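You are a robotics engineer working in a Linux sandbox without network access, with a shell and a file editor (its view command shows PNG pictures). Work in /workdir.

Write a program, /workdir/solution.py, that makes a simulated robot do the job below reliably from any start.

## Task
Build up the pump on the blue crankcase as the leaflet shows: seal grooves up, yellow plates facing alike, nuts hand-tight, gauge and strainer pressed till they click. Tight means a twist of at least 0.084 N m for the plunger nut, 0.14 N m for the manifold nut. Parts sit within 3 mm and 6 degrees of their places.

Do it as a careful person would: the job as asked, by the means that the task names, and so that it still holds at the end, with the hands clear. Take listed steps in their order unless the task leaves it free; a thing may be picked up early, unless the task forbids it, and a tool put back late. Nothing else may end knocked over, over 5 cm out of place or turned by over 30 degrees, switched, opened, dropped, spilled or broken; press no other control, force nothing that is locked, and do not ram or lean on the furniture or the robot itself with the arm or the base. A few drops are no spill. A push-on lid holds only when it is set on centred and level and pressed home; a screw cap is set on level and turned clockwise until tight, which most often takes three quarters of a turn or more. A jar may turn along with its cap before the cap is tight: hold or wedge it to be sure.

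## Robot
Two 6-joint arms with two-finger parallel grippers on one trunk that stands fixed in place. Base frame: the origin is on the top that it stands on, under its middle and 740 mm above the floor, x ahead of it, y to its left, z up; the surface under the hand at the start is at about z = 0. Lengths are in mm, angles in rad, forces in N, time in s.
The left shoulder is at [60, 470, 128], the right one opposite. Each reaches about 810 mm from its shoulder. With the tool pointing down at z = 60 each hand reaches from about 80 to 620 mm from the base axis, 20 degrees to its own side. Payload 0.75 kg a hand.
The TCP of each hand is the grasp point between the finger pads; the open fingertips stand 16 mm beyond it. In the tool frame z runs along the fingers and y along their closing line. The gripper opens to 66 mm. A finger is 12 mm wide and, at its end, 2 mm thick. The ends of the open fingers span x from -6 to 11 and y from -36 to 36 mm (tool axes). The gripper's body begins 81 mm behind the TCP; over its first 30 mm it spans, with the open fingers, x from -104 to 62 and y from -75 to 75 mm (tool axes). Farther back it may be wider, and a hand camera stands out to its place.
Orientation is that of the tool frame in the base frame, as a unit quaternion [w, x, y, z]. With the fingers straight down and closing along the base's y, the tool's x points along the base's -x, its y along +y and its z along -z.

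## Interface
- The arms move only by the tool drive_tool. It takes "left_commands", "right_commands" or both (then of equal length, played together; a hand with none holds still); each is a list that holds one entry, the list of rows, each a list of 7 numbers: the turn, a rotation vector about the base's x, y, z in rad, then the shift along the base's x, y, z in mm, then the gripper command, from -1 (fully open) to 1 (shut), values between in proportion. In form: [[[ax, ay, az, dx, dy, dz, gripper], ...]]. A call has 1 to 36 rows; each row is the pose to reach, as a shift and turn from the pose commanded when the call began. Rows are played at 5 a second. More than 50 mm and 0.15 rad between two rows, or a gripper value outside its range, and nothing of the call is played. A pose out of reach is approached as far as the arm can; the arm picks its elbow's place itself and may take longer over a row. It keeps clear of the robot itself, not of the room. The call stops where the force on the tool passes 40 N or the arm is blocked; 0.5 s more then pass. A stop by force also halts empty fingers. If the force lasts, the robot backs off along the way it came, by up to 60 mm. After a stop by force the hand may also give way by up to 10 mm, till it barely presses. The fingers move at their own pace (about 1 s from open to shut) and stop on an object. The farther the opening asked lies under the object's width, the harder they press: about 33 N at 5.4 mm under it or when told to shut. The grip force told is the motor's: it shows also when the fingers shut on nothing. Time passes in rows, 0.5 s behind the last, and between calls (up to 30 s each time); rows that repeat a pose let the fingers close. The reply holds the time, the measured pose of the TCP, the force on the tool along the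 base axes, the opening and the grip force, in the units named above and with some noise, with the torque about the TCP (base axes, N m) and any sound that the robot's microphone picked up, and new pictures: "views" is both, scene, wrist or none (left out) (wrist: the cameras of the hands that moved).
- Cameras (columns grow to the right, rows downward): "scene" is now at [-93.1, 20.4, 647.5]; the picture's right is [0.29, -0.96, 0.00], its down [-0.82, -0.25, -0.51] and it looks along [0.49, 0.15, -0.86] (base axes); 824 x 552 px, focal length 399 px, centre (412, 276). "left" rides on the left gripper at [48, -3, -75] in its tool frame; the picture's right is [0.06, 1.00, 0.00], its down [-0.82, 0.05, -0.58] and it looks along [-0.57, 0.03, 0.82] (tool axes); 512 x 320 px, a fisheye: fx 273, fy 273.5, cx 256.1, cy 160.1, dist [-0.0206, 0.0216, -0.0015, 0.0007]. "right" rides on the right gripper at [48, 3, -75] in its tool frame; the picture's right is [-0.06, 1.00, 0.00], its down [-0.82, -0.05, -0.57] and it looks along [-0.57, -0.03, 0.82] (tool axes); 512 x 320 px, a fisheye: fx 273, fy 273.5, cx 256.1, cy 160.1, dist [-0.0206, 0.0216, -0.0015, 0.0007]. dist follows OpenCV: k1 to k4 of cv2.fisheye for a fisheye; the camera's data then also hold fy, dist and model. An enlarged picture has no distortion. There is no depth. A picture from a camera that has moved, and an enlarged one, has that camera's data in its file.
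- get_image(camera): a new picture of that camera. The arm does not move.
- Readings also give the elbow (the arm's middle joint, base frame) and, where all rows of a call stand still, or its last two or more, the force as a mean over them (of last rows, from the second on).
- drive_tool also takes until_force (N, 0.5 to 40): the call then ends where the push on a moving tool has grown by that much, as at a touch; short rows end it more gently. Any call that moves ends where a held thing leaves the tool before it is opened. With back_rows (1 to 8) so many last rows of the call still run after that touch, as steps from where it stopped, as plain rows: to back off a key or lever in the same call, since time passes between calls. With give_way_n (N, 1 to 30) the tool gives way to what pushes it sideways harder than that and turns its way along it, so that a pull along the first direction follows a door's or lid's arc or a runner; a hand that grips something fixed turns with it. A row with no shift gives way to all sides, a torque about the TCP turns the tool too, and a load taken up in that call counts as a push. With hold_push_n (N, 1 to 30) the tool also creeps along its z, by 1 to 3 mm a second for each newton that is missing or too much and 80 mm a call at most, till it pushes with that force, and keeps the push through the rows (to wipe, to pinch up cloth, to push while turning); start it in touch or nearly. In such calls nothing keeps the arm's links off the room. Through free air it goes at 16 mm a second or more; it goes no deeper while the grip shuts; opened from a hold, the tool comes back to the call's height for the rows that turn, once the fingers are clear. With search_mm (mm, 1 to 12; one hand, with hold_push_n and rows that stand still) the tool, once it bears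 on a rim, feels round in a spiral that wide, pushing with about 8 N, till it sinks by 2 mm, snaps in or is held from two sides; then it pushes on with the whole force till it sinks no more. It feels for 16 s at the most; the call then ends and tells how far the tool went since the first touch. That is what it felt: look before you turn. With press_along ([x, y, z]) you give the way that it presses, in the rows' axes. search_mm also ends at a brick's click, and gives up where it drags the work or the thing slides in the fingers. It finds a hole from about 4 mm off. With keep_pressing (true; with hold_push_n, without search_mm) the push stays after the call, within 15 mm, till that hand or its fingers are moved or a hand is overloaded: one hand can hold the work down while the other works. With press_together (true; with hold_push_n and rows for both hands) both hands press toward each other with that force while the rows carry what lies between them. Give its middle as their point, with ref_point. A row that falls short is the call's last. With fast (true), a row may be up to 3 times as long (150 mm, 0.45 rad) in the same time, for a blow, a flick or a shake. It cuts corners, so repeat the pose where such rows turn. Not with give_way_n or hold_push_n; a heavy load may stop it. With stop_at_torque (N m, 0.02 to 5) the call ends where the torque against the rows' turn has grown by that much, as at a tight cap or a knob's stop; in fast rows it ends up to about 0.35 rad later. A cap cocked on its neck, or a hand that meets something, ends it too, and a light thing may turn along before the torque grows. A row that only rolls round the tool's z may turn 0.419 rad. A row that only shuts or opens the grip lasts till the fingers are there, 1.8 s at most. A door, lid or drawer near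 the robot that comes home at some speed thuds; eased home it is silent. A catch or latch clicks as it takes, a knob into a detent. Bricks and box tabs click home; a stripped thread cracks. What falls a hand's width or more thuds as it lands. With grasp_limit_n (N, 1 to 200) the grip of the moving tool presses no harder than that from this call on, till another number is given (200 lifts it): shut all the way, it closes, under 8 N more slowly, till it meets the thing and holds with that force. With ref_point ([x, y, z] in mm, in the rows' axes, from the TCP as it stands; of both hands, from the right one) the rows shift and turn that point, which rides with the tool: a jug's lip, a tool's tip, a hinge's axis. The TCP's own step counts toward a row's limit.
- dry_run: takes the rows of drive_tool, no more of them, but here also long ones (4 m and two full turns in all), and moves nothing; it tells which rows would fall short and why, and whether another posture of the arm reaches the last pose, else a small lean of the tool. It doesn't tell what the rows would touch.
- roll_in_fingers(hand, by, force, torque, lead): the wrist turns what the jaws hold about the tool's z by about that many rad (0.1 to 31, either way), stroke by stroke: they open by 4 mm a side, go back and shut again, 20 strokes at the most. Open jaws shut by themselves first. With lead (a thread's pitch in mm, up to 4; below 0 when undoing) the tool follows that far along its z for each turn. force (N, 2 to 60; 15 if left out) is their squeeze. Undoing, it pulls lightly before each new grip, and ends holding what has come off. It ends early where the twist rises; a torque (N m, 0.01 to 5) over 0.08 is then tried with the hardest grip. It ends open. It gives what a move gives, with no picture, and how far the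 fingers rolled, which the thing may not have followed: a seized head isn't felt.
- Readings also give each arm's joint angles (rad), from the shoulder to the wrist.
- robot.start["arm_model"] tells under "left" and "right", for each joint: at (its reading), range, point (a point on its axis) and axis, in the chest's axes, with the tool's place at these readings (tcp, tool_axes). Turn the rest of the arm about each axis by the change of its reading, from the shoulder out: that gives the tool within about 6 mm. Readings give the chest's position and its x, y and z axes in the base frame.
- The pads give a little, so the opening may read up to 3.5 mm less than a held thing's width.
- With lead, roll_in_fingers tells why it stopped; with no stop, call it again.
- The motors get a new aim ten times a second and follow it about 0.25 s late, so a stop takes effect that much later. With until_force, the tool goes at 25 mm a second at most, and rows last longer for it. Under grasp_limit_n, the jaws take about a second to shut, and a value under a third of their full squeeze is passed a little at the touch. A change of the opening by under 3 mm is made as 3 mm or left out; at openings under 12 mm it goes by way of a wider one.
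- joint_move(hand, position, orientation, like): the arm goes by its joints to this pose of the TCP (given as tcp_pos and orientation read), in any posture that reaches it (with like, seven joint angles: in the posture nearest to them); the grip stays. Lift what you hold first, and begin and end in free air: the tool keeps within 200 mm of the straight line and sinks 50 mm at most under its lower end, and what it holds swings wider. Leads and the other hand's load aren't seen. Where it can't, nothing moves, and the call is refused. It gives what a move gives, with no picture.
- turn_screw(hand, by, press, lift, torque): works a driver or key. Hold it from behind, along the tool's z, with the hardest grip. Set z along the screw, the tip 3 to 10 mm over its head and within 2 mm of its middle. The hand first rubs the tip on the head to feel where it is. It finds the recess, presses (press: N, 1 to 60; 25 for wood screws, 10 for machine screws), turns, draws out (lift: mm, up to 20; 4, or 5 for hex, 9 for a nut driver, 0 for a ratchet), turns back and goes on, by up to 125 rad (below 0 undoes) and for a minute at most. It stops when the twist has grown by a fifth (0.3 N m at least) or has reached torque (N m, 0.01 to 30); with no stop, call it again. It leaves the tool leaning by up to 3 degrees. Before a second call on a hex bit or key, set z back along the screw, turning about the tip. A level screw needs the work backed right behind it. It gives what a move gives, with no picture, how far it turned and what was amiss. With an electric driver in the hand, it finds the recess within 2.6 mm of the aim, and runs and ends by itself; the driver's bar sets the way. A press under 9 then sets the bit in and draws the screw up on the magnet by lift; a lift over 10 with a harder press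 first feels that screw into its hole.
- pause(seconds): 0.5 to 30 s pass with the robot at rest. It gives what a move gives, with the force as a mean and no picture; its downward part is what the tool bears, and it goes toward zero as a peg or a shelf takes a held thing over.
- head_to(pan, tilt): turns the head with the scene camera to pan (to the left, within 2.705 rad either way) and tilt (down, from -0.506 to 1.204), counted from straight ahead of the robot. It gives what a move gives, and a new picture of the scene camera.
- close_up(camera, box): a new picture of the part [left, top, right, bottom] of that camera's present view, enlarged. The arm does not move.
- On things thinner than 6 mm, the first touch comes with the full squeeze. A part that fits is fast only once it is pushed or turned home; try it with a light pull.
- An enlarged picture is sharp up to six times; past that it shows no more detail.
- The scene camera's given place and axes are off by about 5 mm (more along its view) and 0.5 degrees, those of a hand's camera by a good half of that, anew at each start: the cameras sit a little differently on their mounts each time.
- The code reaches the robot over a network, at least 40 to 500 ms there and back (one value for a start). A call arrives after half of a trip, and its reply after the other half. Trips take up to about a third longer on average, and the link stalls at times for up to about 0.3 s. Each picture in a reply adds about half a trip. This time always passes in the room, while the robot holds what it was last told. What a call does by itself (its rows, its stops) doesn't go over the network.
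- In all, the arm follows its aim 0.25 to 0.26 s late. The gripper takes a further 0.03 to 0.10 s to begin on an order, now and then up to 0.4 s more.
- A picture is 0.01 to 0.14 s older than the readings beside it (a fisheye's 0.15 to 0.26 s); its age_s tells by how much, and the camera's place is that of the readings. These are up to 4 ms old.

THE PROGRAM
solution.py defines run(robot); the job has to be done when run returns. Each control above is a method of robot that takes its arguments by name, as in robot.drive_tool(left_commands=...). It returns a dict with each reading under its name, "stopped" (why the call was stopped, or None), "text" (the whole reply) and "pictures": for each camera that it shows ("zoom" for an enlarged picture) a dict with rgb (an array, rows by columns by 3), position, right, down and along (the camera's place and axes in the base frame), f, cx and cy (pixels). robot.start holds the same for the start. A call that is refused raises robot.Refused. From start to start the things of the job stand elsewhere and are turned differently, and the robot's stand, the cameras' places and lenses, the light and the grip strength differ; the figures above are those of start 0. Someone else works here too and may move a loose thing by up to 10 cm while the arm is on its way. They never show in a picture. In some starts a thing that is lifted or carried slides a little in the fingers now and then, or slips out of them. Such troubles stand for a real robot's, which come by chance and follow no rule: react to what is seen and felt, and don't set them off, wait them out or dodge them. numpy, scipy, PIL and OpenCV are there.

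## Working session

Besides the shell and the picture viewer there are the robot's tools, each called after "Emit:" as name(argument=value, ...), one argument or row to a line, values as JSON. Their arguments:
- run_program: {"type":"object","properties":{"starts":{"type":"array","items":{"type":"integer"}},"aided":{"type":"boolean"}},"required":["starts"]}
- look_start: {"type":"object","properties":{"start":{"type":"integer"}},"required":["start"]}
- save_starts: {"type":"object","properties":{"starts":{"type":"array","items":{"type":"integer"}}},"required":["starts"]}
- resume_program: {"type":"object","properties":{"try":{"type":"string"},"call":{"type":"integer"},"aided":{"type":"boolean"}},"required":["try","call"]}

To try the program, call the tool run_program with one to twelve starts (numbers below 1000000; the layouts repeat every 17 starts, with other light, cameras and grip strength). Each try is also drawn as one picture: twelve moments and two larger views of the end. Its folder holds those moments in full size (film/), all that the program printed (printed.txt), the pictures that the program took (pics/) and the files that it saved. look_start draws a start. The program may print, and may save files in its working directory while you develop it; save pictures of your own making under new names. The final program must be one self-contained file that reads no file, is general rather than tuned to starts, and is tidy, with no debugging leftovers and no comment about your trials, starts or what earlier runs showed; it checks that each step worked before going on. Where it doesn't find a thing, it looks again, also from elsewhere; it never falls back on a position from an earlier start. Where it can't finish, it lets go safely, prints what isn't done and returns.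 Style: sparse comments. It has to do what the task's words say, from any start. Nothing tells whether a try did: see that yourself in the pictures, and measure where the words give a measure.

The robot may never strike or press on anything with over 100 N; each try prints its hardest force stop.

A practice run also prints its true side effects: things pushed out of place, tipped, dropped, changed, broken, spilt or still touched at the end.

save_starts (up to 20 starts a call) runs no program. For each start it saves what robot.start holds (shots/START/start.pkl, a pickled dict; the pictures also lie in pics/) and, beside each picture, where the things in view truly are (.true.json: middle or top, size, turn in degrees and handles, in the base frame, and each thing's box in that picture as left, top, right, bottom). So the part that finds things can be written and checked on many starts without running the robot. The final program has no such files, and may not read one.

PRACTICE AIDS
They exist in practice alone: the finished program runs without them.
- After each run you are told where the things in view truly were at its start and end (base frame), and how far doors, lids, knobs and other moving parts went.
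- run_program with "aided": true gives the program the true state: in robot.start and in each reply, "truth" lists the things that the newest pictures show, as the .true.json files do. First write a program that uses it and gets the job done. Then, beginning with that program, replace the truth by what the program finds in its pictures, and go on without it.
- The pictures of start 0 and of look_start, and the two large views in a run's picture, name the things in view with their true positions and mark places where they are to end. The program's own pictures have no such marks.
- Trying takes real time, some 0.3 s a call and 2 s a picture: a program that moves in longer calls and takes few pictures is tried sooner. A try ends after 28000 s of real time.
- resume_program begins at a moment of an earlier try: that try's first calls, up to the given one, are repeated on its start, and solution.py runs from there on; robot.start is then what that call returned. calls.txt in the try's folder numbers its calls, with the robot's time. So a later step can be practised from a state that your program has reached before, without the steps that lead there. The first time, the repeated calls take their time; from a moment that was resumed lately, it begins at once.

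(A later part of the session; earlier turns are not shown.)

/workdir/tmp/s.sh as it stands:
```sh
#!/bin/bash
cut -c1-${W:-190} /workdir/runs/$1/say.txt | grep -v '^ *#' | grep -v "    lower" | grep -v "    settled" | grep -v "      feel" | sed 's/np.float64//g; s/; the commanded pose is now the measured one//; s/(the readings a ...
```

Emit:
run_program(
  starts=[17,18,19,20,21,22,23,24,25,26,27,31],
)

```text
start 17: the program ran to its end; ended at 2891 s after 1315 calls; force stops 0; side effects: none; picture: runs/034_start17/film.png
truly, at the start (base frame, mm): oil seal middle [114.0, 195.0, 4.0], turned 106.0 degrees; ceramic plunger middle [358.0, 158.0, 15.0], turned -38.0 degrees; seal housing middle [74.0, 136.0, 6.0], turned 48.0 degrees; water seal middle [320.0, -45.0, 5.0], turned -178.0 degrees; oil seal middle [118.0, 340.0, 4.0], turned 164.0 degrees; ceramic plunger middle [278.0, 363.0, 15.0], turned -100.0 degrees; seal housing middle [430.0, 104.0, 6.0], turned -146.0 degrees; water seal middle [182.0, 28.0, 5.0], turned -80.0 degrees; oil seal middle [363.0, 287.0, 4.0], turned -81.0 degrees; ceramic plunger middle [422.0, 183.0, 15.0], turned 82.0 degrees; seal housing middle [294.0, -183.0, 6.0], turned 66.0 degrees; water seal middle [344.0, -103.0, 5.0], turned -30.0 degrees; pump manifold middle [453.0, -75.0, 26.0], turned 100.0 degrees; plunger nut middle [475.0, 198.0, 6.0], turned 56.0 degrees; plunger nut middle [484.0, 466.0, 6.0], turned 72.0 degrees; plunger nut middle [317.0, 377.0, 6.0], turned -56.0 degrees
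truly, at the end (base frame, mm): oil seal middle [275.0, 150.0, 77.0], turned 14.0 degrees; ceramic plunger middle [275.0, 150.0, 98.0], turned -43.0 degrees; water seal middle [275.0, 108.0, 99.0], turned 135.0 degrees; oil seal middle [275.0, 108.0, 77.0], turned 157.0 degrees; ceramic plunger middle [275.0, 108.0, 98.0], turned -107.0 degrees; seal housing middle [275.0, 108.0, 88.0], turned -72.0 degrees; water seal middle [275.0, 150.0, 99.0], turned -31.0 degrees; oil seal middle [275.0, 192.0, 77.0], turned -172.0 degrees; ceramic plunger middle [275.0, 192.0, 98.0], turned -40.0 degrees; seal housing middle [275.0, 192.0, 88.0], turned -24.0 degrees; water seal middle [275.0, 192.0, 99.0], turned -45.0 degrees; pump manifold middle [275.0, 150.0, 108.0], turned -90.0 degrees; plunger nut middle [275.0, 150.0, 119.0], turned -104.0 degrees; plunger nut middle [275.0, 192.0, 119.0], turned 130.0 degrees; plunger nut middle [275.0, 108.0, 119.0], turned -134.0 degrees; manifold nut middle [275.0, 226.0, 144.0], turned -128.0 degrees
TROUBLE the ceramic plunger is not where it was 364.8 [wall 317 cpu 40]
END calls 1315 [wall 2020 cpu 196] MB 168

start 18: the program ran to its end; ended at 2698 s after 1439 calls; force stops 0; side effects: none; picture: runs/034_start18/film.png
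truly, at the start (base frame, mm): oil seal middle [374.0, 410.0, 4.0], turned -12.0 degrees; ceramic plunger middle [204.0, -42.0, 15.0], turned -174.0 degrees; seal housing middle [173.0, -210.0, 6.0], turned -137.0 degrees; water seal middle [154.0, -74.0, 5.0], turned 175.0 degrees; oil seal middle [407.0, 74.0, 4.0], turned -79.0 degrees; ceramic plunger middle [357.0, 183.0, 15.0], turned -65.0 degrees; seal housing middle [328.0, -107.0, 6.0], turned 48.0 degrees; water seal middle [326.0, -171.0, 5.0], turned -33.0 degrees; oil seal middle [174.0, 299.0, 4.0], turned -171.0 degrees; ceramic plunger middle [148.0, 42.0, 15.0], turned -174.0 degrees; seal housing middle [233.0, -222.0, 6.0], turned 49.0 degrees; water seal middle [391.0, -140.0, 5.0], turned 160.0 degrees; pump manifold middle [456.0, -106.0, 26.0], turned -91.0 degrees; plunger nut middle [408.0, -11.0, 6.0], turned 164.0 degrees; plunger nut middle [189.0, 55.0, 6.0], turned 78.0 degrees; plunger nut middle [133.0, 204.0, 6.0], turned -84.0 degrees
truly, at the end (base frame, mm): oil seal middle [275.0, 92.0, 77.0], turned -134.0 degrees; ceramic plunger middle [275.0, 50.0, 98.0], turned -91.0 degrees; seal housing middle [275.0, 50.0, 88.0], turned -49.0 degrees; water seal middle [275.0, 92.0, 99.0], turned 165.0 degrees; oil seal middle [275.0, 8.0, 77.0], turned 8.0 degrees; ceramic plunger middle [275.0, 8.0, 98.0], turned -21.0 degrees; seal housing middle [275.0, 92.0, 88.0], turned 76.0 degrees; water seal middle [275.0, 50.0, 99.0], turned 30.0 degrees; oil seal middle [275.0, 50.0, 77.0], turned 78.0 degrees; ceramic plunger middle [275.0, 92.0, 98.0], turned 65.0 degrees; seal housing middle [275.0, 8.0, 88.0], turned 138.0 degrees; water seal middle [275.0, 8.0, 99.0], turned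 -120.0 degrees; pump manifold middle [275.0, 50.0, 108.0], turned -90.0 degrees; plunger nut middle [275.0, 92.0, 119.0], turned -51.0 degrees; plunger nut middle [275.0, 50.0, 119.0], turned -54.0 degrees; plunger nut middle [275.0, 8.0, 119.0], turned -133.0 degrees
TROUBLE the ceramic plunger is not where it was 351.2 [wall 329 cpu 40]
TROUBLE the plunger nut is not in the hand 895.1 [wall 689 cpu 80]
END calls 1439 [wall 1960 cpu 189] MB 168

start 19: the program ran to its end; ended at 1754 s after 749 calls; force stops 0; side effects: none; picture: runs/034_start19/film.png
truly, at the start (base frame, mm): oil seal middle [203.0, 36.0, 4.0], turned 7.0 degrees; ceramic plunger middle [114.0, -59.0, 15.0], turned 96.0 degrees; seal housing middle [151.0, -126.0, 6.0], turned -88.0 degrees; water seal middle [277.0, -189.0, 5.0], turned -149.0 degrees; oil seal middle [267.0, 273.0, 4.0], turned 65.0 degrees; ceramic plunger middle [433.0, 71.0, 15.0], turned 120.0 degrees; seal housing middle [217.0, -167.0, 6.0], turned 124.0 degrees; water seal middle [382.0, 66.0, 5.0], turned -155.0 degrees; oil seal middle [234.0, 168.0, 4.0], turned -17.0 degrees; ceramic plunger middle [407.0, 1.0, 15.0], turned -152.0 degrees; seal housing middle [77.0, -347.0, 6.0], turned -24.0 degrees; water seal middle [291.0, -268.0, 5.0], turned -123.0 degrees; pump manifold middle [432.0, -282.0, 26.0], turned -67.0 degrees; plunger nut middle [172.0, 189.0, 6.0], turned 160.0 degrees; plunger nut middle [475.0, 271.0, 6.0], turned -8.0 degrees; plunger nut middle [153.0, 77.0, 6.0], turned 161.0 degrees
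truly, at the end (base frame, mm): oil seal middle [275.0, -42.0, 77.0], turned 97.0 degrees; ceramic plunger middle [275.0, 42.0, 98.0], turned 128.0 degrees; seal housing middle [275.0, -43.0, 88.0], turned -4.0 degrees; water seal middle [277.0, -189.0, 5.0], turned -149.0 degrees; oil seal middle [275.0, 0.0, 77.0], turned -29.0 degrees; ceramic plunger middle [275.0, -42.0, 98.0], turned 45.0 degrees; seal housing middle [275.0, 0.0, 88.0], turned -143.0 degrees; water seal middle [382.0, 66.0, 5.0], turned -155.0 degrees; oil seal middle [275.0, 42.0, 77.0], turned -165.0 degrees; ceramic plunger middle [275.0, 0.0, 98.0], turned -159.0 degrees; seal housing middle [77.0, -347.0, 6.0], turned -24.0 degrees; water seal middle [291.0, -268.0, 5.0], turned -123.0 degrees; pump manifold middle [432.0, -282.0, 26.0], turned -67.0 degrees; plunger nut middle [275.0, 0.0, 119.0], turned 174.0 degrees; plunger nut middle [275.0, 42.0, 119.0], turned 59.0 degrees; plunger nut middle [275.0, -42.0, 119.0], turned 132.0 degrees
Not done (no seal housing can be gripped): seal housing, water seal, water seal, water seal, pump manifold, manifold nut, manifold nut, strainer, gauge

TROUBLE no seal housing can be gripped 1715.8 [wall 1135 cpu 126]
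TROUBLE no seal housing can be gripped 1715.8 [wall 1137 cpu 127]
TROUBLE no seal housing can be gripped 1715.8 [wall 1139 cpu 129]
TROUBLE no seal housing can be gripped 1715.8 [wall 1140 cpu 130]
TROUBLE no seal housing can be gripped 1715.8 [wall 1142 cpu 131]
TROUBLE no seal housing can be gripped 1715.8 [wall 1145 cpu 132]
TROUBLE no seal housing can be gripped 1715.8 [wall 1149 cpu 134]
TROUBLE no seal housing can be gripped 1715.8 [wall 1151 cpu 135]
TROUBLE no seal housing can be gripped 1715.8 [wall 1153 cpu 136]
TROUBLE no seal housing can be gripped 1715.8 [wall 1155 cpu 138]
TROUBLE no seal housing can be gripped 1715.8 [wall 1159 cpu 140]
TROUBLE no seal housing can be gripped 1715.8 [wall 1161 cpu 142]
TROUBLE no seal housing can be gripped 1715.8 [wall 1164 cpu 144]
END calls 749 [wall 1172 cpu 144] MB 142

start 20: the program ran to its end; ended at 2721 s after 1435 calls; force stops 0; side effects: none; picture: runs/034_start20/film.png
truly, at the start (base frame, mm): oil seal middle [139.0, 287.0, 4.0], turned 115.0 degrees; ceramic plunger middle [167.0, -61.0, 15.0], turned 147.0 degrees; seal housing middle [195.0, 197.0, 6.0], turned 91.0 degrees; water seal middle [444.0, 98.0, 5.0], turned 9.0 degrees; oil seal middle [353.0, 189.0, 4.0], turned -100.0 degrees; ceramic plunger middle [99.0, 85.0, 15.0], turned 113.0 degrees; seal housing middle [319.0, -114.0, 6.0], turned 131.0 degrees; water seal middle [91.0, -178.0, 5.0], turned -90.0 degrees; oil seal middle [119.0, -44.0, 4.0], turned 142.0 degrees; ceramic plunger middle [243.0, 309.0, 15.0], turned 61.0 degrees; seal housing middle [353.0, 9.0, 6.0], turned 2.0 degrees; water seal middle [173.0, 72.0, 5.0], turned 117.0 degrees; pump manifold middle [434.0, -134.0, 26.0], turned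 79.0 degrees; plunger nut middle [415.0, 31.0, 6.0], turned -59.0 degrees; plunger nut middle [254.0, 211.0, 6.0], turned 63.0 degrees; plunger nut middle [368.0, 236.0, 6.0], turned -4.0 degrees
truly, at the end (base frame, mm): oil seal middle [275.0, 92.0, 77.0], turned 15.0 degrees; ceramic plunger middle [275.0, 50.0, 98.0], turned -109.0 degrees; seal housing middle [275.0, 8.0, 88.0], turned 28.0 degrees; water seal middle [275.0, 8.0, 99.0], turned -139.0 degrees; oil seal middle [275.0, 50.0, 77.0], turned 157.0 degrees; ceramic plunger middle [275.0, 92.0, 98.0], turned 29.0 degrees; seal housing middle [275.0, 50.0, 88.0], turned 158.0 degrees; oil seal middle [275.0, 8.0, 77.0], turned 40.0 degrees; ceramic plunger middle [275.0, 8.0, 98.0], turned -33.0 degrees; seal housing middle [275.0, 92.0, 88.0], turned -103.0 degrees; water seal middle [275.0, 50.0, 99.0], turned -169.0 degrees; pump manifold middle [275.0, 49.0, 108.0], turned -90.0 degrees; plunger nut middle [275.0, 92.0, 119.0], turned 72.0 degrees; plunger nut middle [275.0, 50.0, 119.0], turned 110.0 degrees; plunger nut middle [275.0, 8.0, 119.0], turned 107.0 degrees; manifold nut middle [275.0, 126.0, 144.0], turned -75.0 degrees
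TROUBLE the left arm falls short 1105.7 [wall 759 cpu 75]
END calls 1435 [wall 1918 cpu 173] MB 159

start 21: the program ran to its end; ended at 2611 s after 1338 calls; force stops 0; side effects: none; picture: runs/034_start21/film.png
truly, at the start (base frame, mm): oil seal middle [155.0, 215.0, 4.0], turned -134.0 degrees; ceramic plunger middle [335.0, 262.0, 15.0], turned -20.0 degrees; seal housing middle [160.0, -48.0, 6.0], turned -142.0 degrees; water seal middle [151.0, 127.0, 5.0], turned 16.0 degrees; oil seal middle [510.0, 350.0, 4.0], turned -73.0 degrees; ceramic plunger middle [177.0, 4.0, 15.0], turned 65.0 degrees; seal housing middle [462.0, -20.0, 6.0], turned -129.0 degrees; water seal middle [305.0, -162.0, 5.0], turned 149.0 degrees; oil seal middle [115.0, 73.0, 4.0], turned 92.0 degrees; ceramic plunger middle [359.0, 62.0, 15.0], turned -14.0 degrees; seal housing middle [343.0, -58.0, 6.0], turned -101.0 degrees; water seal middle [255.0, -164.0, 5.0], turned 152.0 degrees; pump manifold middle [370.0, -282.0, 26.0], turned 10.0 degrees; plunger nut middle [262.0, 354.0, 6.0], turned -46.0 degrees; plunger nut middle [108.0, 190.0, 6.0], turned 71.0 degrees; plunger nut middle [272.0, 208.0, 6.0], turned -76.0 degrees
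truly, at the end (base frame, mm): oil seal middle [275.0, 50.0, 77.0], turned -120.0 degrees; ceramic plunger middle [275.0, 8.0, 98.0], turned -120.0 degrees; seal housing middle [275.0, 50.0, 88.0], turned -40.0 degrees; water seal middle [275.0, 92.0, 99.0], turned -135.0 degrees; oil seal middle [275.0, 92.0, 77.0], turned -46.0 degrees; ceramic plunger middle [275.0, 50.0, 98.0], turned -103.0 degrees; water seal middle [275.0, 8.0, 99.0], turned -160.0 degrees; oil seal middle [275.0, 8.0, 77.0], turned 1.0 degrees; ceramic plunger middle [275.0, 92.0, 98.0], turned -165.0 degrees; seal housing middle [275.0, 8.0, 88.0], turned -160.0 degrees; water seal middle [274.0, 50.0, 99.0], turned -134.0 degrees; pump manifold middle [274.0, 50.0, 108.0], turned -90.0 degrees; plunger nut middle [275.0, 92.0, 119.0], turned -4.0 degrees; plunger nut middle [275.0, 8.0, 119.0], turned 1.0 degrees; plunger nut middle [275.0, 50.0, 119.0], turned -7.0 degrees; manifold nut middle [275.0, 126.0, 144.0], turned 96.0 degrees
TROUBLE the manifold nut is not in the hand 1945.5 [wall 1331 cpu 127]
END calls 1338 [wall 1875 cpu 166] MB 160

start 22: the program ran to its end; ended at 2752 s after 1305 calls; force stops 1, the hardest at 40 N; side effects: none; picture: runs/034_start22/film.png
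truly, at the start (base frame, mm): oil seal middle [367.0, 98.0, 4.0], turned -175.0 degrees; ceramic plunger middle [451.0, 162.0, 15.0], turned 20.0 degrees; seal housing middle [335.0, 29.0, 6.0], turned -8.0 degrees; water seal middle [394.0, 187.0, 5.0], turned 69.0 degrees; oil seal middle [155.0, 140.0, 4.0], turned 78.0 degrees; ceramic plunger middle [286.0, 550.0, 15.0], turned 53.0 degrees; seal housing middle [346.0, 231.0, 6.0], turned 179.0 degrees; water seal middle [337.0, 140.0, 5.0], turned 10.0 degrees; oil seal middle [142.0, 255.0, 4.0], turned 10.0 degrees; ceramic plunger middle [411.0, 318.0, 15.0], turned -42.0 degrees; seal housing middle [283.0, 54.0, 6.0], turned 69.0 degrees; water seal middle [408.0, 20.0, 5.0], turned 157.0 degrees; pump manifold middle [50.0, 157.0, 26.0], turned 85.0 degrees; plunger nut middle [469.0, 402.0, 6.0], turned 41.0 degrees; plunger nut middle [460.0, 320.0, 6.0], turned 88.0 degrees; plunger nut middle [231.0, 424.0, 6.0], turned 138.0 degrees
truly, at the end (base frame, mm): oil seal middle [275.0, 208.0, 77.0], turned 97.0 degrees; ceramic plunger middle [275.0, 292.0, 98.0], turned 50.0 degrees; seal housing middle [275.0, 250.0, 88.0], turned -163.0 degrees; water seal middle [275.0, 208.0, 99.0], turned -30.0 degrees; oil seal middle [275.0, 292.0, 77.0], turned -9.0 degrees; ceramic plunger middle [275.0, 208.0, 98.0], turned 121.0 degrees; seal housing middle [275.0, 292.0, 88.0], turned -65.0 degrees; water seal middle [276.0, 292.0, 99.0], turned 106.0 degrees; oil seal middle [275.0, 250.0, 77.0], turned -83.0 degrees; ceramic plunger middle [275.0, 250.0, 98.0], turned -45.0 degrees; seal housing middle [275.0, 208.0, 88.0], turned -20.0 degrees; water seal middle [275.0, 250.0, 99.0], turned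 110.0 degrees; pump manifold middle [275.0, 250.0, 108.0], turned -90.0 degrees; plunger nut middle [275.0, 250.0, 119.0], turned 93.0 degrees; plunger nut middle [275.0, 208.0, 119.0], turned 120.0 degrees; manifold nut middle [275.0, 174.0, 144.0], turned -69.0 degrees
Not done (no gauge can be gripped): gauge
pped 2751.9 [wall 2022 cpu 310]
TROUBLE no gauge can be gripped 2751.9 [wall 2024 cpu 312]
TROUBLE no gauge can be gripped 2751.9 [wall 2026 cpu 313]
TROUBLE no gauge can be gripped 2751.9 [wall 2028 cpu 315]
TROUBLE no gauge can be gripped 2751.9 [wall 2029 cpu 317]
TROUBLE no gauge can be gripped 2751.9 [wall 2031 cpu 319]
TROUBLE no gauge can be gripped 2751.9 [wall 2033 cpu 320]
TROUBLE no gauge can be gripped 2751.9 [wall 2035 cpu 322]
TROUBLE no gauge can be gripped 2751.9 [wall 2037 cpu 324]
TROUBLE no gauge can be gripped 2751.9 [wall 2039 cpu 326]
TROUBLE no gauge can be gripped 2751.9 [wall 2041 cpu 328]
TROUBLE no gauge can be gripped 2751.9 [wall 2042 cpu 329]
TROUBLE no gauge can be gripped 2751.9 [wall 2044 cpu 331]
TROUBLE no gauge can be gripped 2751.9 [wall 2045 cpu 332]
TROUBLE no gauge can be gripped 2751.9 [wall 2047 cpu 334]
END calls 1305 [wall 2047 cpu 334] MB 161

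start 23: the program ran to its end; ended at 3461 s after 1615 calls; force stops 0; side effects: none; picture: runs/034_start23/film.png
truly, at the start (base frame, mm): oil seal middle [375.0, 350.0, 4.0], turned 84.0 degrees; ceramic plunger middle [211.0, 243.0, 15.0], turned 105.0 degrees; seal housing middle [166.0, -105.0, 6.0], turned -27.0 degrees; water seal middle [270.0, -233.0, 5.0], turned 11.0 degrees; oil seal middle [155.0, 30.0, 4.0], turned -70.0 degrees; ceramic plunger middle [408.0, 22.0, 15.0], turned 84.0 degrees; seal housing middle [185.0, -234.0, 6.0], turned -33.0 degrees; water seal middle [172.0, -55.0, 5.0], turned -73.0 degrees; oil seal middle [315.0, 126.0, 4.0], turned -29.0 degrees; ceramic plunger middle [575.0, 240.0, 15.0], turned 124.0 degrees; seal housing middle [205.0, -336.0, 6.0], turned 179.0 degrees; water seal middle [364.0, -4.0, 5.0], turned -108.0 degrees; pump manifold middle [336.0, -345.0, 26.0], turned 14.0 degrees; plunger nut middle [340.0, -75.0, 6.0], turned -14.0 degrees; plunger nut middle [173.0, 106.0, 6.0], turned 141.0 degrees; plunger nut middle [365.0, 120.0, 6.0], turned -101.0 degrees
truly, at the end (base frame, mm): oil seal middle [275.0, -8.0, 77.0], turned -12.0 degrees; ceramic plunger middle [275.0, -8.0, 98.0], turned 14.0 degrees; seal housing middle [275.0, -8.0, 88.0], turned 14.0 degrees; water seal middle [275.0, -92.0, 99.0], turned 104.0 degrees; oil seal middle [275.0, -92.0, 77.0], turned -137.0 degrees; ceramic plunger middle [275.0, -50.0, 98.0], turned 101.0 degrees; seal housing middle [275.0, -92.0, 88.0], turned 62.0 degrees; water seal middle [275.0, -50.0, 99.0], turned -137.0 degrees; oil seal middle [275.0, -50.0, 77.0], turned -116.0 degrees; ceramic plunger middle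 [275.0, -92.0, 98.0], turned -99.0 degrees; seal housing middle [275.0, -50.0, 88.0], turned -94.0 degrees; water seal middle [275.0, -8.0, 99.0], turned -135.0 degrees; pump manifold middle [275.0, -51.0, 108.0], turned -90.0 degrees; plunger nut middle [275.0, -50.0, 119.0], turned 76.0 degrees; plunger nut middle [275.0, -92.0, 119.0], turned 8.0 degrees; plunger nut middle [275.0, -8.0, 119.0], turned 58.0 degrees
Not done (no gauge can be gripped): gauge
pped 3460.6 [wall 2451 cpu 398]
TROUBLE no gauge can be gripped 3460.6 [wall 2451 cpu 398]
TROUBLE no gauge can be gripped 3460.6 [wall 2451 cpu 398]
TROUBLE no gauge can be gripped 3460.6 [wall 2452 cpu 398]
TROUBLE no gauge can be gripped 3460.6 [wall 2452 cpu 398]
TROUBLE no gauge can be gripped 3460.6 [wall 2452 cpu 398]
TROUBLE no gauge can be gripped 3460.6 [wall 2452 cpu 398]
TROUBLE no gauge can be gripped 3460.6 [wall 2452 cpu 398]
TROUBLE no gauge can be gripped 3460.6 [wall 2452 cpu 398]
TROUBLE no gauge can be gripped 3460.6 [wall 2452 cpu 399]
TROUBLE no gauge can be gripped 3460.6 [wall 2452 cpu 399]
TROUBLE no gauge can be gripped 3460.6 [wall 2452 cpu 399]
TROUBLE no gauge can be gripped 3460.6 [wall 2453 cpu 399]
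TROUBLE no gauge can be gripped 3460.6 [wall 2453 cpu 399]
TROUBLE no gauge can be gripped 3460.6 [wall 2453 cpu 399]
END calls 1615 [wall 2453 cpu 399] MB 168

start 24: the program ran to its end; ended at 2772 s after 1435 calls; force stops 0; side effects: none; picture: runs/034_start24/film.png
truly, at the start (base frame, mm): oil seal middle [394.0, 169.0, 4.0], turned -178.0 degrees; ceramic plunger middle [477.0, 90.0, 15.0], turned -58.0 degrees; seal housing middle [205.0, -92.0, 6.0], turned -51.0 degrees; water seal middle [446.0, -49.0, 5.0], turned -154.0 degrees; oil seal middle [152.0, 194.0, 4.0], turned -29.0 degrees; ceramic plunger middle [156.0, 130.0, 15.0], turned -138.0 degrees; seal housing middle [160.0, 70.0, 6.0], turned -44.0 degrees; water seal middle [434.0, -127.0, 5.0], turned -11.0 degrees; oil seal middle [356.0, 281.0, 4.0], turned 31.0 degrees; ceramic plunger middle [480.0, 230.0, 15.0], turned 51.0 degrees; seal housing middle [149.0, -184.0, 6.0], turned -120.0 degrees; water seal middle [343.0, 73.0, 5.0], turned 99.0 degrees; pump manifold middle [291.0, -159.0, 26.0], turned -105.0 degrees; plunger nut middle [310.0, 277.0, 6.0], turned -152.0 degrees; plunger nut middle [411.0, 433.0, 6.0], turned 21.0 degrees; plunger nut middle [270.0, 284.0, 6.0], turned 1.0 degrees
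truly, at the end (base frame, mm): oil seal middle [275.0, 142.0, 77.0], turned 60.0 degrees; ceramic plunger middle [275.0, 58.0, 98.0], turned -150.0 degrees; seal housing middle [275.0, 58.0, 88.0], turned -54.0 degrees; oil seal middle [275.0, 58.0, 77.0], turned -127.0 degrees; ceramic plunger middle [275.0, 142.0, 98.0], turned 88.0 degrees; seal housing middle [275.0, 100.0, 88.0], turned -177.0 degrees; water seal middle [275.0, 142.0, 99.0], turned 130.0 degrees; oil seal middle [275.0, 100.0, 77.0], turned -57.0 degrees; ceramic plunger middle [275.0, 100.0, 98.0], turned 6.0 degrees; seal housing middle [275.0, 142.0, 88.0], turned 43.0 degrees; water seal middle [275.0, 100.0, 99.0], turned 15.0 degrees; pump manifold middle [275.0, 100.0, 108.0], turned -90.0 degrees; plunger nut middle [275.0, 100.0, 119.0], turned -61.0 degrees; plunger nut middle [275.0, 58.0, 119.0], turned -74.0 degrees; manifold nut middle [275.0, 176.0, 144.0], turned -65.0 degrees; manifold nut middle [275.0, 24.0, 144.0], turned 166.0 degrees
TROUBLE the oil seal is not where it was 151.9 [wall 184 cpu 27]
TROUBLE the left arm was stopped in row 1 (left hand): the held thing left the tool; the commanded pose is now the measured one 2070.8 [wall 1471 cpu 161]
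END calls 1435 [wall 2052 cpu 216] MB 162

start 25: the program ran to its end; ended at 2505 s after 1338 calls; force stops 0; side effects: none; picture: runs/034_start25/film.png
truly, at the start (base frame, mm): oil seal middle [447.0, 49.0, 4.0], turned 88.0 degrees; ceramic plunger middle [363.0, 224.0, 15.0], turned -130.0 degrees; seal housing middle [64.0, -60.0, 6.0], turned -177.0 degrees; water seal middle [463.0, -21.0, 5.0], turned 13.0 degrees; oil seal middle [403.0, 63.0, 4.0], turned 129.0 degrees; ceramic plunger middle [302.0, 270.0, 15.0], turned -44.0 degrees; seal housing middle [350.0, 143.0, 6.0], turned -97.0 degrees; water seal middle [327.0, -128.0, 5.0], turned 77.0 degrees; oil seal middle [226.0, 339.0, 4.0], turned -98.0 degrees; ceramic plunger middle [73.0, 300.0, 15.0], turned 160.0 degrees; seal housing middle [174.0, 18.0, 6.0], turned -47.0 degrees; water seal middle [364.0, -57.0, 5.0], turned -91.0 degrees; pump manifold middle [441.0, -150.0, 26.0], turned -72.0 degrees; plunger nut middle [483.0, 272.0, 6.0], turned 98.0 degrees; plunger nut middle [206.0, 293.0, 6.0], turned 7.0 degrees; plunger nut middle [306.0, 358.0, 6.0], turned -88.0 degrees
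truly, at the end (base frame, mm): oil seal middle [275.0, 8.0, 77.0], turned 21.0 degrees; ceramic plunger middle [275.0, 8.0, 98.0], turned -72.0 degrees; oil seal middle [275.0, 50.0, 77.0], turned 108.0 degrees; ceramic plunger middle [275.0, 92.0, 98.0], turned 180.0 degrees; seal housing middle [275.0, 92.0, 88.0], turned 168.0 degrees; water seal middle [275.0, 8.0, 99.0], turned 131.0 degrees; oil seal middle [275.0, 92.0, 77.0], turned -176.0 degrees; ceramic plunger middle [275.0, 50.0, 98.0], turned -95.0 degrees; seal housing middle [275.0, 8.0, 88.0], turned 43.0 degrees; water seal middle [275.0, 50.0, 99.0], turned -151.0 degrees; pump manifold middle [275.0, 50.0, 108.0], turned -90.0 degrees; plunger nut middle [275.0, 92.0, 119.0], turned 70.0 degrees; plunger nut middle [275.0, 8.0, 119.0], turned -74.0 degrees; plunger nut middle [275.0, 50.0, 119.0], turned -113.0 degrees; manifold nut middle [275.0, -26.0, 144.0], turned -73.0 degrees; manifold nut middle [275.0, 126.0, 144.0], turned 48.0 degrees
END calls 1338 [wall 1824 cpu 169] MB 145

start 26: the program ran to its end; ended at 2706 s after 1409 calls; force stops 0; side effects: none; picture: runs/034_start26/film.png
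truly, at the start (base frame, mm): oil seal middle [412.0, 8.0, 4.0], turned -31.0 degrees; ceramic plunger middle [138.0, -41.0, 15.0], turned 97.0 degrees; seal housing middle [397.0, -98.0, 6.0], turned -57.0 degrees; water seal middle [395.0, -314.0, 5.0], turned -9.0 degrees; oil seal middle [364.0, 270.0, 4.0], turned 160.0 degrees; ceramic plunger middle [278.0, 206.0, 15.0], turned 86.0 degrees; seal housing middle [395.0, -161.0, 6.0], turned 129.0 degrees; water seal middle [3.0, -294.0, 5.0], turned 174.0 degrees; oil seal middle [88.0, 18.0, 4.0], turned 170.0 degrees; ceramic plunger middle [157.0, 168.0, 15.0], turned 122.0 degrees; seal housing middle [215.0, -226.0, 6.0], turned 175.0 degrees; water seal middle [419.0, -250.0, 5.0], turned 82.0 degrees; pump manifold middle [21.0, -182.0, 26.0], turned 52.0 degrees; plunger nut middle [179.0, -81.0, 6.0], turned 30.0 degrees; plunger nut middle [447.0, -52.0, 6.0], turned 23.0 degrees; plunger nut middle [331.0, 221.0, 6.0], turned 123.0 degrees
truly, at the end (base frame, mm): oil seal middle [275.0, -92.0, 77.0], turned -1.0 degrees; ceramic plunger middle [275.0, -92.0, 98.0], turned 142.0 degrees; seal housing middle [275.0, -50.0, 88.0], turned 30.0 degrees; water seal middle [275.0, -50.0, 99.0], turned 60.0 degrees; oil seal middle [275.0, -8.0, 77.0], turned 75.0 degrees; ceramic plunger middle [275.0, -50.0, 98.0], turned 8.0 degrees; seal housing middle [275.0, -8.0, 88.0], turned -142.0 degrees; oil seal middle [275.0, -50.0, 77.0], turned 76.0 degrees; ceramic plunger middle [275.0, -8.0, 98.0], turned 136.0 degrees; seal housing middle [275.0, -92.0, 88.0], turned -93.0 degrees; water seal middle [275.0, -91.0, 99.0], turned 151.0 degrees; pump manifold middle [275.0, -50.0, 108.0], turned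 -90.0 degrees; plunger nut middle [275.0, -92.0, 119.0], turned 7.0 degrees; plunger nut middle [275.0, -50.0, 119.0], turned 16.0 degrees; plunger nut middle [275.0, -8.0, 119.0], turned 72.0 degrees; manifold nut middle [275.0, -126.0, 144.0], turned 168.0 degrees
END calls 1409 [wall 1933 cpu 174] MB 168

start 27: the program ran to its end; ended at 2750 s after 1400 calls; force stops 0; side effects: none; picture: runs/034_start27/film.png
truly, at the start (base frame, mm): oil seal middle [135.0, 40.0, 4.0], turned 114.0 degrees; ceramic plunger middle [357.0, 205.0, 15.0], turned -63.0 degrees; seal housing middle [60.0, -89.0, 6.0], turned 105.0 degrees; water seal middle [454.0, -148.0, 5.0], turned 3.0 degrees; oil seal middle [408.0, -70.0, 4.0], turned 25.0 degrees; ceramic plunger middle [410.0, 6.0, 15.0], turned 60.0 degrees; seal housing middle [475.0, -32.0, 6.0], turned -9.0 degrees; water seal middle [256.0, -425.0, 5.0], turned -17.0 degrees; oil seal middle [294.0, 220.0, 4.0], turned -148.0 degrees; ceramic plunger middle [523.0, 119.0, 15.0], turned 82.0 degrees; seal housing middle [158.0, -213.0, 6.0], turned 68.0 degrees; water seal middle [163.0, -111.0, 5.0], turned 35.0 degrees; pump manifold middle [239.0, -295.0, 26.0], turned -102.0 degrees; plunger nut middle [362.0, 23.0, 6.0], turned 144.0 degrees; plunger nut middle [366.0, -102.0, 6.0], turned 156.0 degrees; plunger nut middle [291.0, 152.0, 6.0], turned -74.0 degrees
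truly, at the end (base frame, mm): oil seal middle [275.0, -92.0, 77.0], turned -126.0 degrees; ceramic plunger middle [275.0, -50.0, 98.0], turned -122.0 degrees; seal housing middle [275.0, -51.0, 88.0], turned -129.0 degrees; ceramic plunger middle [275.0, -92.0, 98.0], turned 90.0 degrees; seal housing middle [276.0, -9.0, 88.0], turned 33.0 degrees; water seal middle [275.0, -9.0, 99.0], turned -165.0 degrees; oil seal middle [275.0, -8.0, 77.0], turned 125.0 degrees; ceramic plunger middle [275.0, -8.0, 98.0], turned 21.0 degrees; seal housing middle [275.0, -92.0, 88.0], turned 159.0 degrees; water seal middle [275.0, -51.0, 99.0], turned -60.0 degrees; pump manifold middle [275.0, -51.0, 108.0], turned -90.0 degrees; plunger nut middle [275.0, -50.0, 119.0], turned -118.0 degrees; plunger nut middle [275.0, -92.0, 119.0], turned -62.0 degrees; plunger nut middle [275.0, -8.0, 119.0], turned -108.0 degrees; manifold nut middle [275.0, 26.0, 144.0], turned -33.0 degrees; manifold nut middle [275.0, -126.0, 144.0], turned 165.0 degrees
END calls 1400 [wall 1904 cpu 189] MB 161

start 31: the program ran to its end; ended at 3192 s after 1392 calls; force stops 0; side effects: none; picture: runs/034_start31/film.png
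truly, at the start (base frame, mm): oil seal middle [273.0, 218.0, 4.0], turned 16.0 degrees; ceramic plunger middle [349.0, 58.0, 15.0], turned 139.0 degrees; seal housing middle [348.0, -208.0, 6.0], turned -135.0 degrees; water seal middle [276.0, -263.0, 5.0], turned 120.0 degrees; oil seal middle [220.0, 294.0, 4.0], turned -127.0 degrees; ceramic plunger middle [273.0, 276.0, 15.0], turned -119.0 degrees; seal housing middle [221.0, -113.0, 6.0], turned 109.0 degrees; water seal middle [141.0, -157.0, 5.0], turned 25.0 degrees; oil seal middle [336.0, 299.0, 4.0], turned -80.0 degrees; ceramic plunger middle [145.0, 233.0, 15.0], turned -10.0 degrees; seal housing middle [404.0, -236.0, 6.0], turned -163.0 degrees; water seal middle [211.0, -329.0, 5.0], turned 53.0 degrees; pump manifold middle [403.0, -63.0, 26.0], turned 98.0 degrees; plunger nut middle [139.0, 116.0, 6.0], turned 141.0 degrees; plunger nut middle [350.0, 177.0, 6.0], turned 5.0 degrees; plunger nut middle [113.0, 53.0, 6.0], turned -155.0 degrees
truly, at the end (base frame, mm): oil seal middle [275.0, 8.0, 77.0], turned -111.0 degrees; ceramic plunger middle [275.0, 92.0, 98.0], turned 32.0 degrees; seal housing middle [275.0, 8.0, 88.0], turned -48.0 degrees; water seal middle [275.0, 8.0, 99.0], turned -152.0 degrees; oil seal middle [275.0, 50.0, 77.0], turned 140.0 degrees; ceramic plunger middle [275.0, 8.0, 98.0], turned -59.0 degrees; seal housing middle [275.0, 92.0, 88.0], turned 95.0 degrees; water seal middle [275.0, 92.0, 99.0], turned 89.0 degrees; oil seal middle [275.0, 92.0, 77.0], turned 171.0 degrees; ceramic plunger middle [275.0, 50.0, 98.0], turned -11.0 degrees; seal housing middle [275.0, 50.0, 88.0], turned -73.0 degrees; pump manifold middle [275.0, 49.0, 108.0],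 turned -90.0 degrees; plunger nut middle [275.0, 50.0, 119.0], turned -169.0 degrees; plunger nut middle [275.0, 8.0, 119.0], turned 42.0 degrees; plunger nut middle [275.0, 92.0, 119.0], turned -170.0 degrees; manifold nut middle [275.0, 126.0, 144.0], turned -131.0 degrees
TROUBLE the oil seal is not where it was 344.4 [wall 286 cpu 36]
TROUBLE the water seal is not in the hand 2010.8 [wall 1279 cpu 121]
END calls 1392 [wall 2113 cpu 200] MB 161
```

```bash
cd /workdir
cp -r dev dev_034; for s in 19 22 23; do echo == $s; grep -E "^SURVEY" runs/034_start$s/say.txt | sed 's/np.float64//g' | cut -c1-900; grep -E "^(PLAN|TROUBLE|SEARCH)|tight route|  down" runs/034_start$s/say.txt | uniq -w 30 | tail -9 | cut -c1-170; done
```

```text
== 19
SURVEY [274.69  -0.59   0.  ] 0.001 [('pump manifold', 433.0, -283.0, (0.92)), ('oil seal', 202.0, 36.0, (1.0)), ('oil seal', 267.0, 273.0, (0.99)), ('oil seal', 234.0, 168.0, (0.98)), ('water seal', 381.0, 66.0, (0.97)), ('seal housing', 151.0, -127.0, (0.95)), ('seal housing', 217.0, -167.0, (0.94)), ('plunger nut', 153.0, 76.0, (0.93)), ('plunger nut', 172.0, 188.0, (0.93)), ('water seal', 277.0, -190.0, (0.92)), ('water seal', 291.0, -268.0, (0.91)), ('strainer', 198.0, 252.0, (0.91)), ('ceramic plunger', 433.0, 70.0, (0.89)), ('seal housing', 78.0, -348.0, (0.89)), ('plunger nut', 475.0, 271.0, (0.88)), ('manifold nut', 354.0, -305.0, (0.86)), ('manifold nut', 139.0, -295.0, (0.86)), ('ceramic plunger', 407.0, 1.0, (0.85)), ('gauge', 347.0, 162.0, (0.77)), ('ceramic plunger', 114.0, -60.0, (0.75))] lacking [] 151.7
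PLAN ceramic plunger [432.77  70.28  15.04] -> -42.0 left lean 0.4 merit 12.6 bold 0 t 464.0 [wall 373 cpu 47]
PLAN ceramic plunger [406.9    0.69  15.03] -> 0.0 right lean 0.4 merit 12.6 bold 0 t 524.8 [wall 421 cpu 53]
PLAN ceramic plunger [114.07 -60.02  15.  ] -> 42.0 left lean 0.2 merit 14.4 bold 0 t 596.1 [wall 471 cpu 60]
PLAN plunger nut [153.16  75.88   6.33] -> -42.0 right lean 0 merit 11.122 bold 0 t 666.0 [wall 514 cpu 64]
PLAN plunger nut [172.07 188.45   6.34] -> 0.0 left lean 0 merit 11.676 bold 0 t 936.4 [wall 661 cpu 75]
PLAN plunger nut [475.39 270.71   6.37] -> 42.0 left lean 0 merit 13.064 bold 0 t 1208.2 [wall 813 cpu 85]
PLAN seal housing [ 151.01 -127.18    5.96] -> -42.0 right lean 0 merit 16.6 bold 0 t 1547.9 [wall 999 cpu 98]
PLAN seal housing [ 216.78 -167.46    6.01] -> 0.0 right lean 0.2 merit 14.8 bold 0 t 1636.9 [wall 1055 cpu 102]
TROUBLE no seal housing can be gripped 1715.8 [wall 1106 cpu 109]
== 22
SURVEY [270.13 247.98   0.  ] -0.002 [('pump manifold', 45.0, 155.0, (0.85)), ('seal housing', 278.0, 52.0, (0.99)), ('water seal', 390.0, 184.0, (0.98)), ('oil seal', 362.0, 95.0, (0.97)), ('oil seal', 138.0, 254.0, (0.96)), ('water seal', 403.0, 18.0, (0.96)), ('seal housing', 331.0, 27.0, (0.96)), ('water seal', 333.0, 138.0, (0.94)), ('strainer', 310.0, 396.0, (0.93)), ('oil seal', 150.0, 139.0, (0.91)), ('plunger nut', 226.0, 422.0, (0.91)), ('manifold nut', 406.0, 260.0, (0.9)), ('plunger nut', 466.0, 400.0, (0.88)), ('plunger nut', 456.0, 317.0, (0.88)), ('ceramic plunger', 282.0, 548.0, (0.82)), ('ceramic plunger', 407.0, 315.0, (0.82)), ('manifold nut', 133.0, -69.0, (0.81)), ('ceramic plunger', 447.0, 159.0, (0.8)), ('seal housing', 340.0, 228.0, (0.76)), ('gauge', 333.0, 281.0, (0.73))] lacking [] 132.4
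  down [164.92  -0.96   0.  ] target [165.   0.   0.]
PLAN manifold nut [164.99  -0.81   9.65] -> 76.0 left lean 0 merit 14.244 bold 0 t 2178.9 [wall 1565 cpu 189]
PLAN strainer [310.16 395.79  10.93] -> [148.25   0.    11.  ] left lean -1.57 merit 16.2 bold 0 t 2429.3 [wall 1775 cpu 209]
  down [148.91  -1.17  11.  ] target [148.25   0.    11.  ]
PLAN strainer [165.66  -1.22  10.98] -> 21 left lean -0.9 merit 16.497 bold 0 t 2478.8 [wall 1801 cpu 215]
PLAN gauge [332.88 281.    22.52] -> -21 left lean -0.4 merit 13.0 bold 0 t 2531.2 [wall 1845 cpu 224]
TROUBLE the left arm was stopped in row 20 (left hand): the held thing left the tool; the commanded pose is now the measured one 2553.4 [wall 1857 cpu 226]
SEARCH [290.57 236.87   0.  ] [('gauge', 323.0, 335.0, 0, np.float64(0.54))] lacking 0 2751.9
TROUBLE no gauge can be gripped 2751.9 [wall 2009 cpu 297]
== 23
SURVEY [261.78 -51.65   0.  ] -0.007 [('pump manifold', 321.0, -347.0, (0.99)), ('oil seal', 143.0, 29.0, (0.98)), ('oil seal', 303.0, 125.0, (0.97)), ('strainer', 410.0, -110.0, (0.96)), ('seal housing', 171.0, -235.0, (0.93)), ('plunger nut', 353.0, 117.0, (0.9)), ('oil seal', 365.0, 348.0, (0.89)), ('water seal', 255.0, -234.0, (0.89)), ('manifold nut', 392.0, -182.0, (0.88)), ('seal housing', 189.0, -337.0, (0.87)), ('plunger nut', 161.0, 105.0, (0.85)), ('plunger nut', 327.0, -77.0, (0.83)), ('manifold nut', 443.0, -331.0, (0.81)), ('water seal', 159.0, -56.0, (0.81)), ('water seal', 351.0, -7.0, (0.81)), ('seal housing', 152.0, -106.0, (0.8)), ('ceramic plunger', 564.0, 236.0, (0.79)), ('ceramic plunger', 395.0, 19.0, (0.76)), ('gauge', 423.0, -35.0, (0.74)), ('ceramic plunger', 200.0, 242.0, (0.73))] lacking [] 161.8
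TROUBLE the gauge is not at its seat 2762.6 [wall 2033 cpu 222]
SEARCH [260.08 -74.69   0.  ] [('gauge', 411.0, 47.0, 1, np.float64(0.73))] lacking 0 2992.0
PLAN gauge [410.79  47.43  22.39] -> -21 left lean 0.4 merit 11.475 bold 0 t 2992.0 [wall 2187 cpu 297]
TROUBLE the gauge is not where it was 3003.0 [wall 2191 cpu 298]
SEARCH [405.34  46.89   0.  ] [('gauge', 411.0, 47.0, 1, np.float64(0.64))] lacking 0 3223.5
PLAN gauge [410.75  46.5   22.26] -> -21 left lean 0.4 merit 9.837 bold 0 t 3223.5 [wall 2321 cpu 348]
TROUBLE the gauge is not where it was 3233.8 [wall 2326 cpu 349]
SEARCH [406.52  46.43   0.  ] [('gauge', 399.0, 80.0, 0, np.float64(0.68))] lacking 0 3460.6
TROUBLE no gauge can be gripped 3460.6 [wall 2450 cpu 397]
```

```bash
cd /workdir; tmp/s.sh 034_start22 | grep -A14 "^PLAN gauge" | cut -c1-200; echo; tmp/s.sh 034_start23 | grep -A48 -m1 "^PLAN gauge" | cut -c1-170; python - <<'E'
import cv2,glob,numpy as np
print(sorted(glob.glob('/workdir/runs/034_start22/film/*')))
E
```

```text
PLAN gauge [332.88 281.    22.52] -> -21 left lean -0.4 merit 13.0 bold 0 t 2531.2 [wall 1845 cpu 224]
  see gauge [334.9  282.36  -0.56] moved [ 2.03  1.36 -0.59] 0.917
  see gauge [334.54 282.57  -0.98] moved [-0.36  0.21 -0.42] 0.947
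  shut 39.3 26.8 [ 0.92 -0.28  0.18] 2546.4
  STOPPED 1250 drive_tool stopped in row 20 (left hand): the held thing left the tool
  TEXT 1250 drive_tool ['heard: thud']
TROUBLE the left arm was stopped in row 20 (left hand): the held thing left the tool 2553.4 [wall 1857 cpu 226]
SEARCH [290.57 236.87   0.  ] [('gauge', 323.0, 335.0, 0, (0.54))] lacking 0 2751.9
TROUBLE no gauge can be gripped 2751.9 [wall 2009 cpu 297]
TROUBLE no gauge can be gripped 2751.9 [wall 2011 cpu 298]
TROUBLE no gauge can be gripped 2751.9 [wall 2013 cpu 300]
TROUBLE no gauge can be gripped 2751.9 [wall 2014 cpu 302]
TROUBLE no gauge can be gripped 2751.9 [wall 2016 cpu 304]
TROUBLE no gauge can be gripped 2751.9 [wall 2018 cpu 306]
TROUBLE no gauge can be gripped 2751.9 [wall 2020 cpu 308]

PLAN gauge [423.31 -34.56  22.79] -> -21 right lean 0.2 merit 13.515 bold 0 t 2678.6 [wall 1973 cpu 216]
  see gauge [425.07 -36.58  -0.19] moved [ 1.77 -2.02 -0.48] 0.727
  see gauge [425.5  -36.22  -1.65] moved [ 0.44  0.36 -1.46] 0.749
  shut 39.3 32.7 [-1.13 -0.94 -0.68] 2700.1
  held [11.58  0.87 48.51] change [ 0.49  0.87 -0.85  1.28  0.24 -0.  ] 0.936 39.3
  pump [-0.05 -0.01  0.63  0.28  0.22 -0.09] 0.984 167.262
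  peck (0, 0, 0) 0.892 39.3 2720.8
  home 10.593 39.3 2725.0
    press 14 [1.9, 5.3, 22.9] [262.21 -73.37 181.36] 1
  pressed 10.47 39.3
    press 19 [-3.0, -2.2, 26.8] [260.78 -75.09 179.77] 1
  pressed 8.807 39.2
  TEXT 1404 drive_tool ['heard: thud']
  seated [-0.05  0.01  8.52] 0.096 9.04
  seated [ 0.09 -0.19 19.16] 0.169 16.212
  before tamp -5.832 26.2
    press 14 [-0.6, -0.8, 3.7] [260.67 -74.34 151.81] 1
  after tamp -30.573 26.2
  seated [-0.4   0.08  7.71] 0.192 16.526
  seated [-0.41  0.11  7.9 ] 0.185 15.91
TROUBLE the gauge is not at its seat 2762.6 [wall 2033 cpu 222]
  seated [ 0.09  0.07 19.68] 0.139 13.106
SEARCH [260.08 -74.69   0.  ] [('gauge', 411.0, 47.0, 1, (0.73))] lacking 0 2992.0
PLAN gauge [410.79  47.43  22.39] -> -21 left lean 0.4 merit 11.475 bold 0 t 2992.0 [wall 2187 cpu 297]
  see gauge [391.21  14.57  -0.11] moved [-19.58 -32.85  -0.  ] 0.0
  reversed 0.0 0.0 -> 0.0 0.0
TROUBLE the gauge is not where it was 3003.0 [wall 2191 cpu 298]
SEARCH [405.34  46.89   0.  ] [('gauge', 411.0, 47.0, 1, (0.64))] lacking 0 3223.5
PLAN gauge [410.75  46.5   22.26] -> -21 left lean 0.4 merit 9.837 bold 0 t 3223.5 [wall 2321 cpu 348]
  see gauge [400.55  61.61  -0.41] moved [-10.2   15.11  -0.17] 0.032
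  reversed 0.032 3.0 -> 0.147 7.344
TROUBLE the gauge is not where it was 3233.8 [wall 2326 cpu 349]
SEARCH [406.52  46.43   0.  ] [('gauge', 399.0, 80.0, 0, (0.68))] lacking 0 3460.6
TROUBLE no gauge can be gripped 3460.6 [wall 2450 cpu 397]
TROUBLE no gauge can be gripped 3460.6 [wall 2450 cpu 397]
TROUBLE no gauge can be gripped 3460.6 [wall 2451 cpu 397]
TROUBLE no gauge can be gripped 3460.6 [wall 2451 cpu 397]
TROUBLE no gauge can be gripped 3460.6 [wall 2451 cpu 397]
TROUBLE no gauge can be gripped 3460.6 [wall 2451 cpu 397]
TROUBLE no gauge can be gripped 3460.6 [wall 2451 cpu 397]
TROUBLE no gauge can be gripped 3460.6 [wall 2451 cpu 398]
TROUBLE no gauge can be gripped 3460.6 [wall 2451 cpu 398]
TROUBLE no gauge can be gripped 3460.6 [wall 2451 cpu 398]
TROUBLE no gauge can be gripped 3460.6 [wall 2452 cpu 398]
TROUBLE no gauge can be gripped 3460.6 [wall 2452 cpu 398]
TROUBLE no gauge can be gripped 3460.6 [wall 2452 cpu 398]
TROUBLE no gauge can be gripped 3460.6 [wall 2452 cpu 398]
TROUBLE no gauge can be gripped 3460.6 [wall 2452 cpu 398]
TROUBLE no gauge can be gripped 3460.6 [wall 2452 cpu 398]
['/workdir/runs/034_start22/film/00_0s.png', '/workdir/runs/034_start22/film/01_58s.png', '/workdir/runs/034_start22/film/02_149s.png', '/workdir/runs/034_start22/film/03_236s.png', '/workdir/runs/034_start22/film/04_460s.png', '/workdir/runs/034_start22/film/05_714s.png', '/workdir/runs/034_start22/film/06_992s.png', '/workdir/runs/034_start22/film/07_1356s.png', '/workdir/runs/034_start22/film/08_1834s.png', '/workdir/runs/034_start22/film/09_2146s.png', '/workdir/runs/034_start22/film/10_2508s.png', '/workdir/runs/034_start22/film/11_2752s.png']
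```

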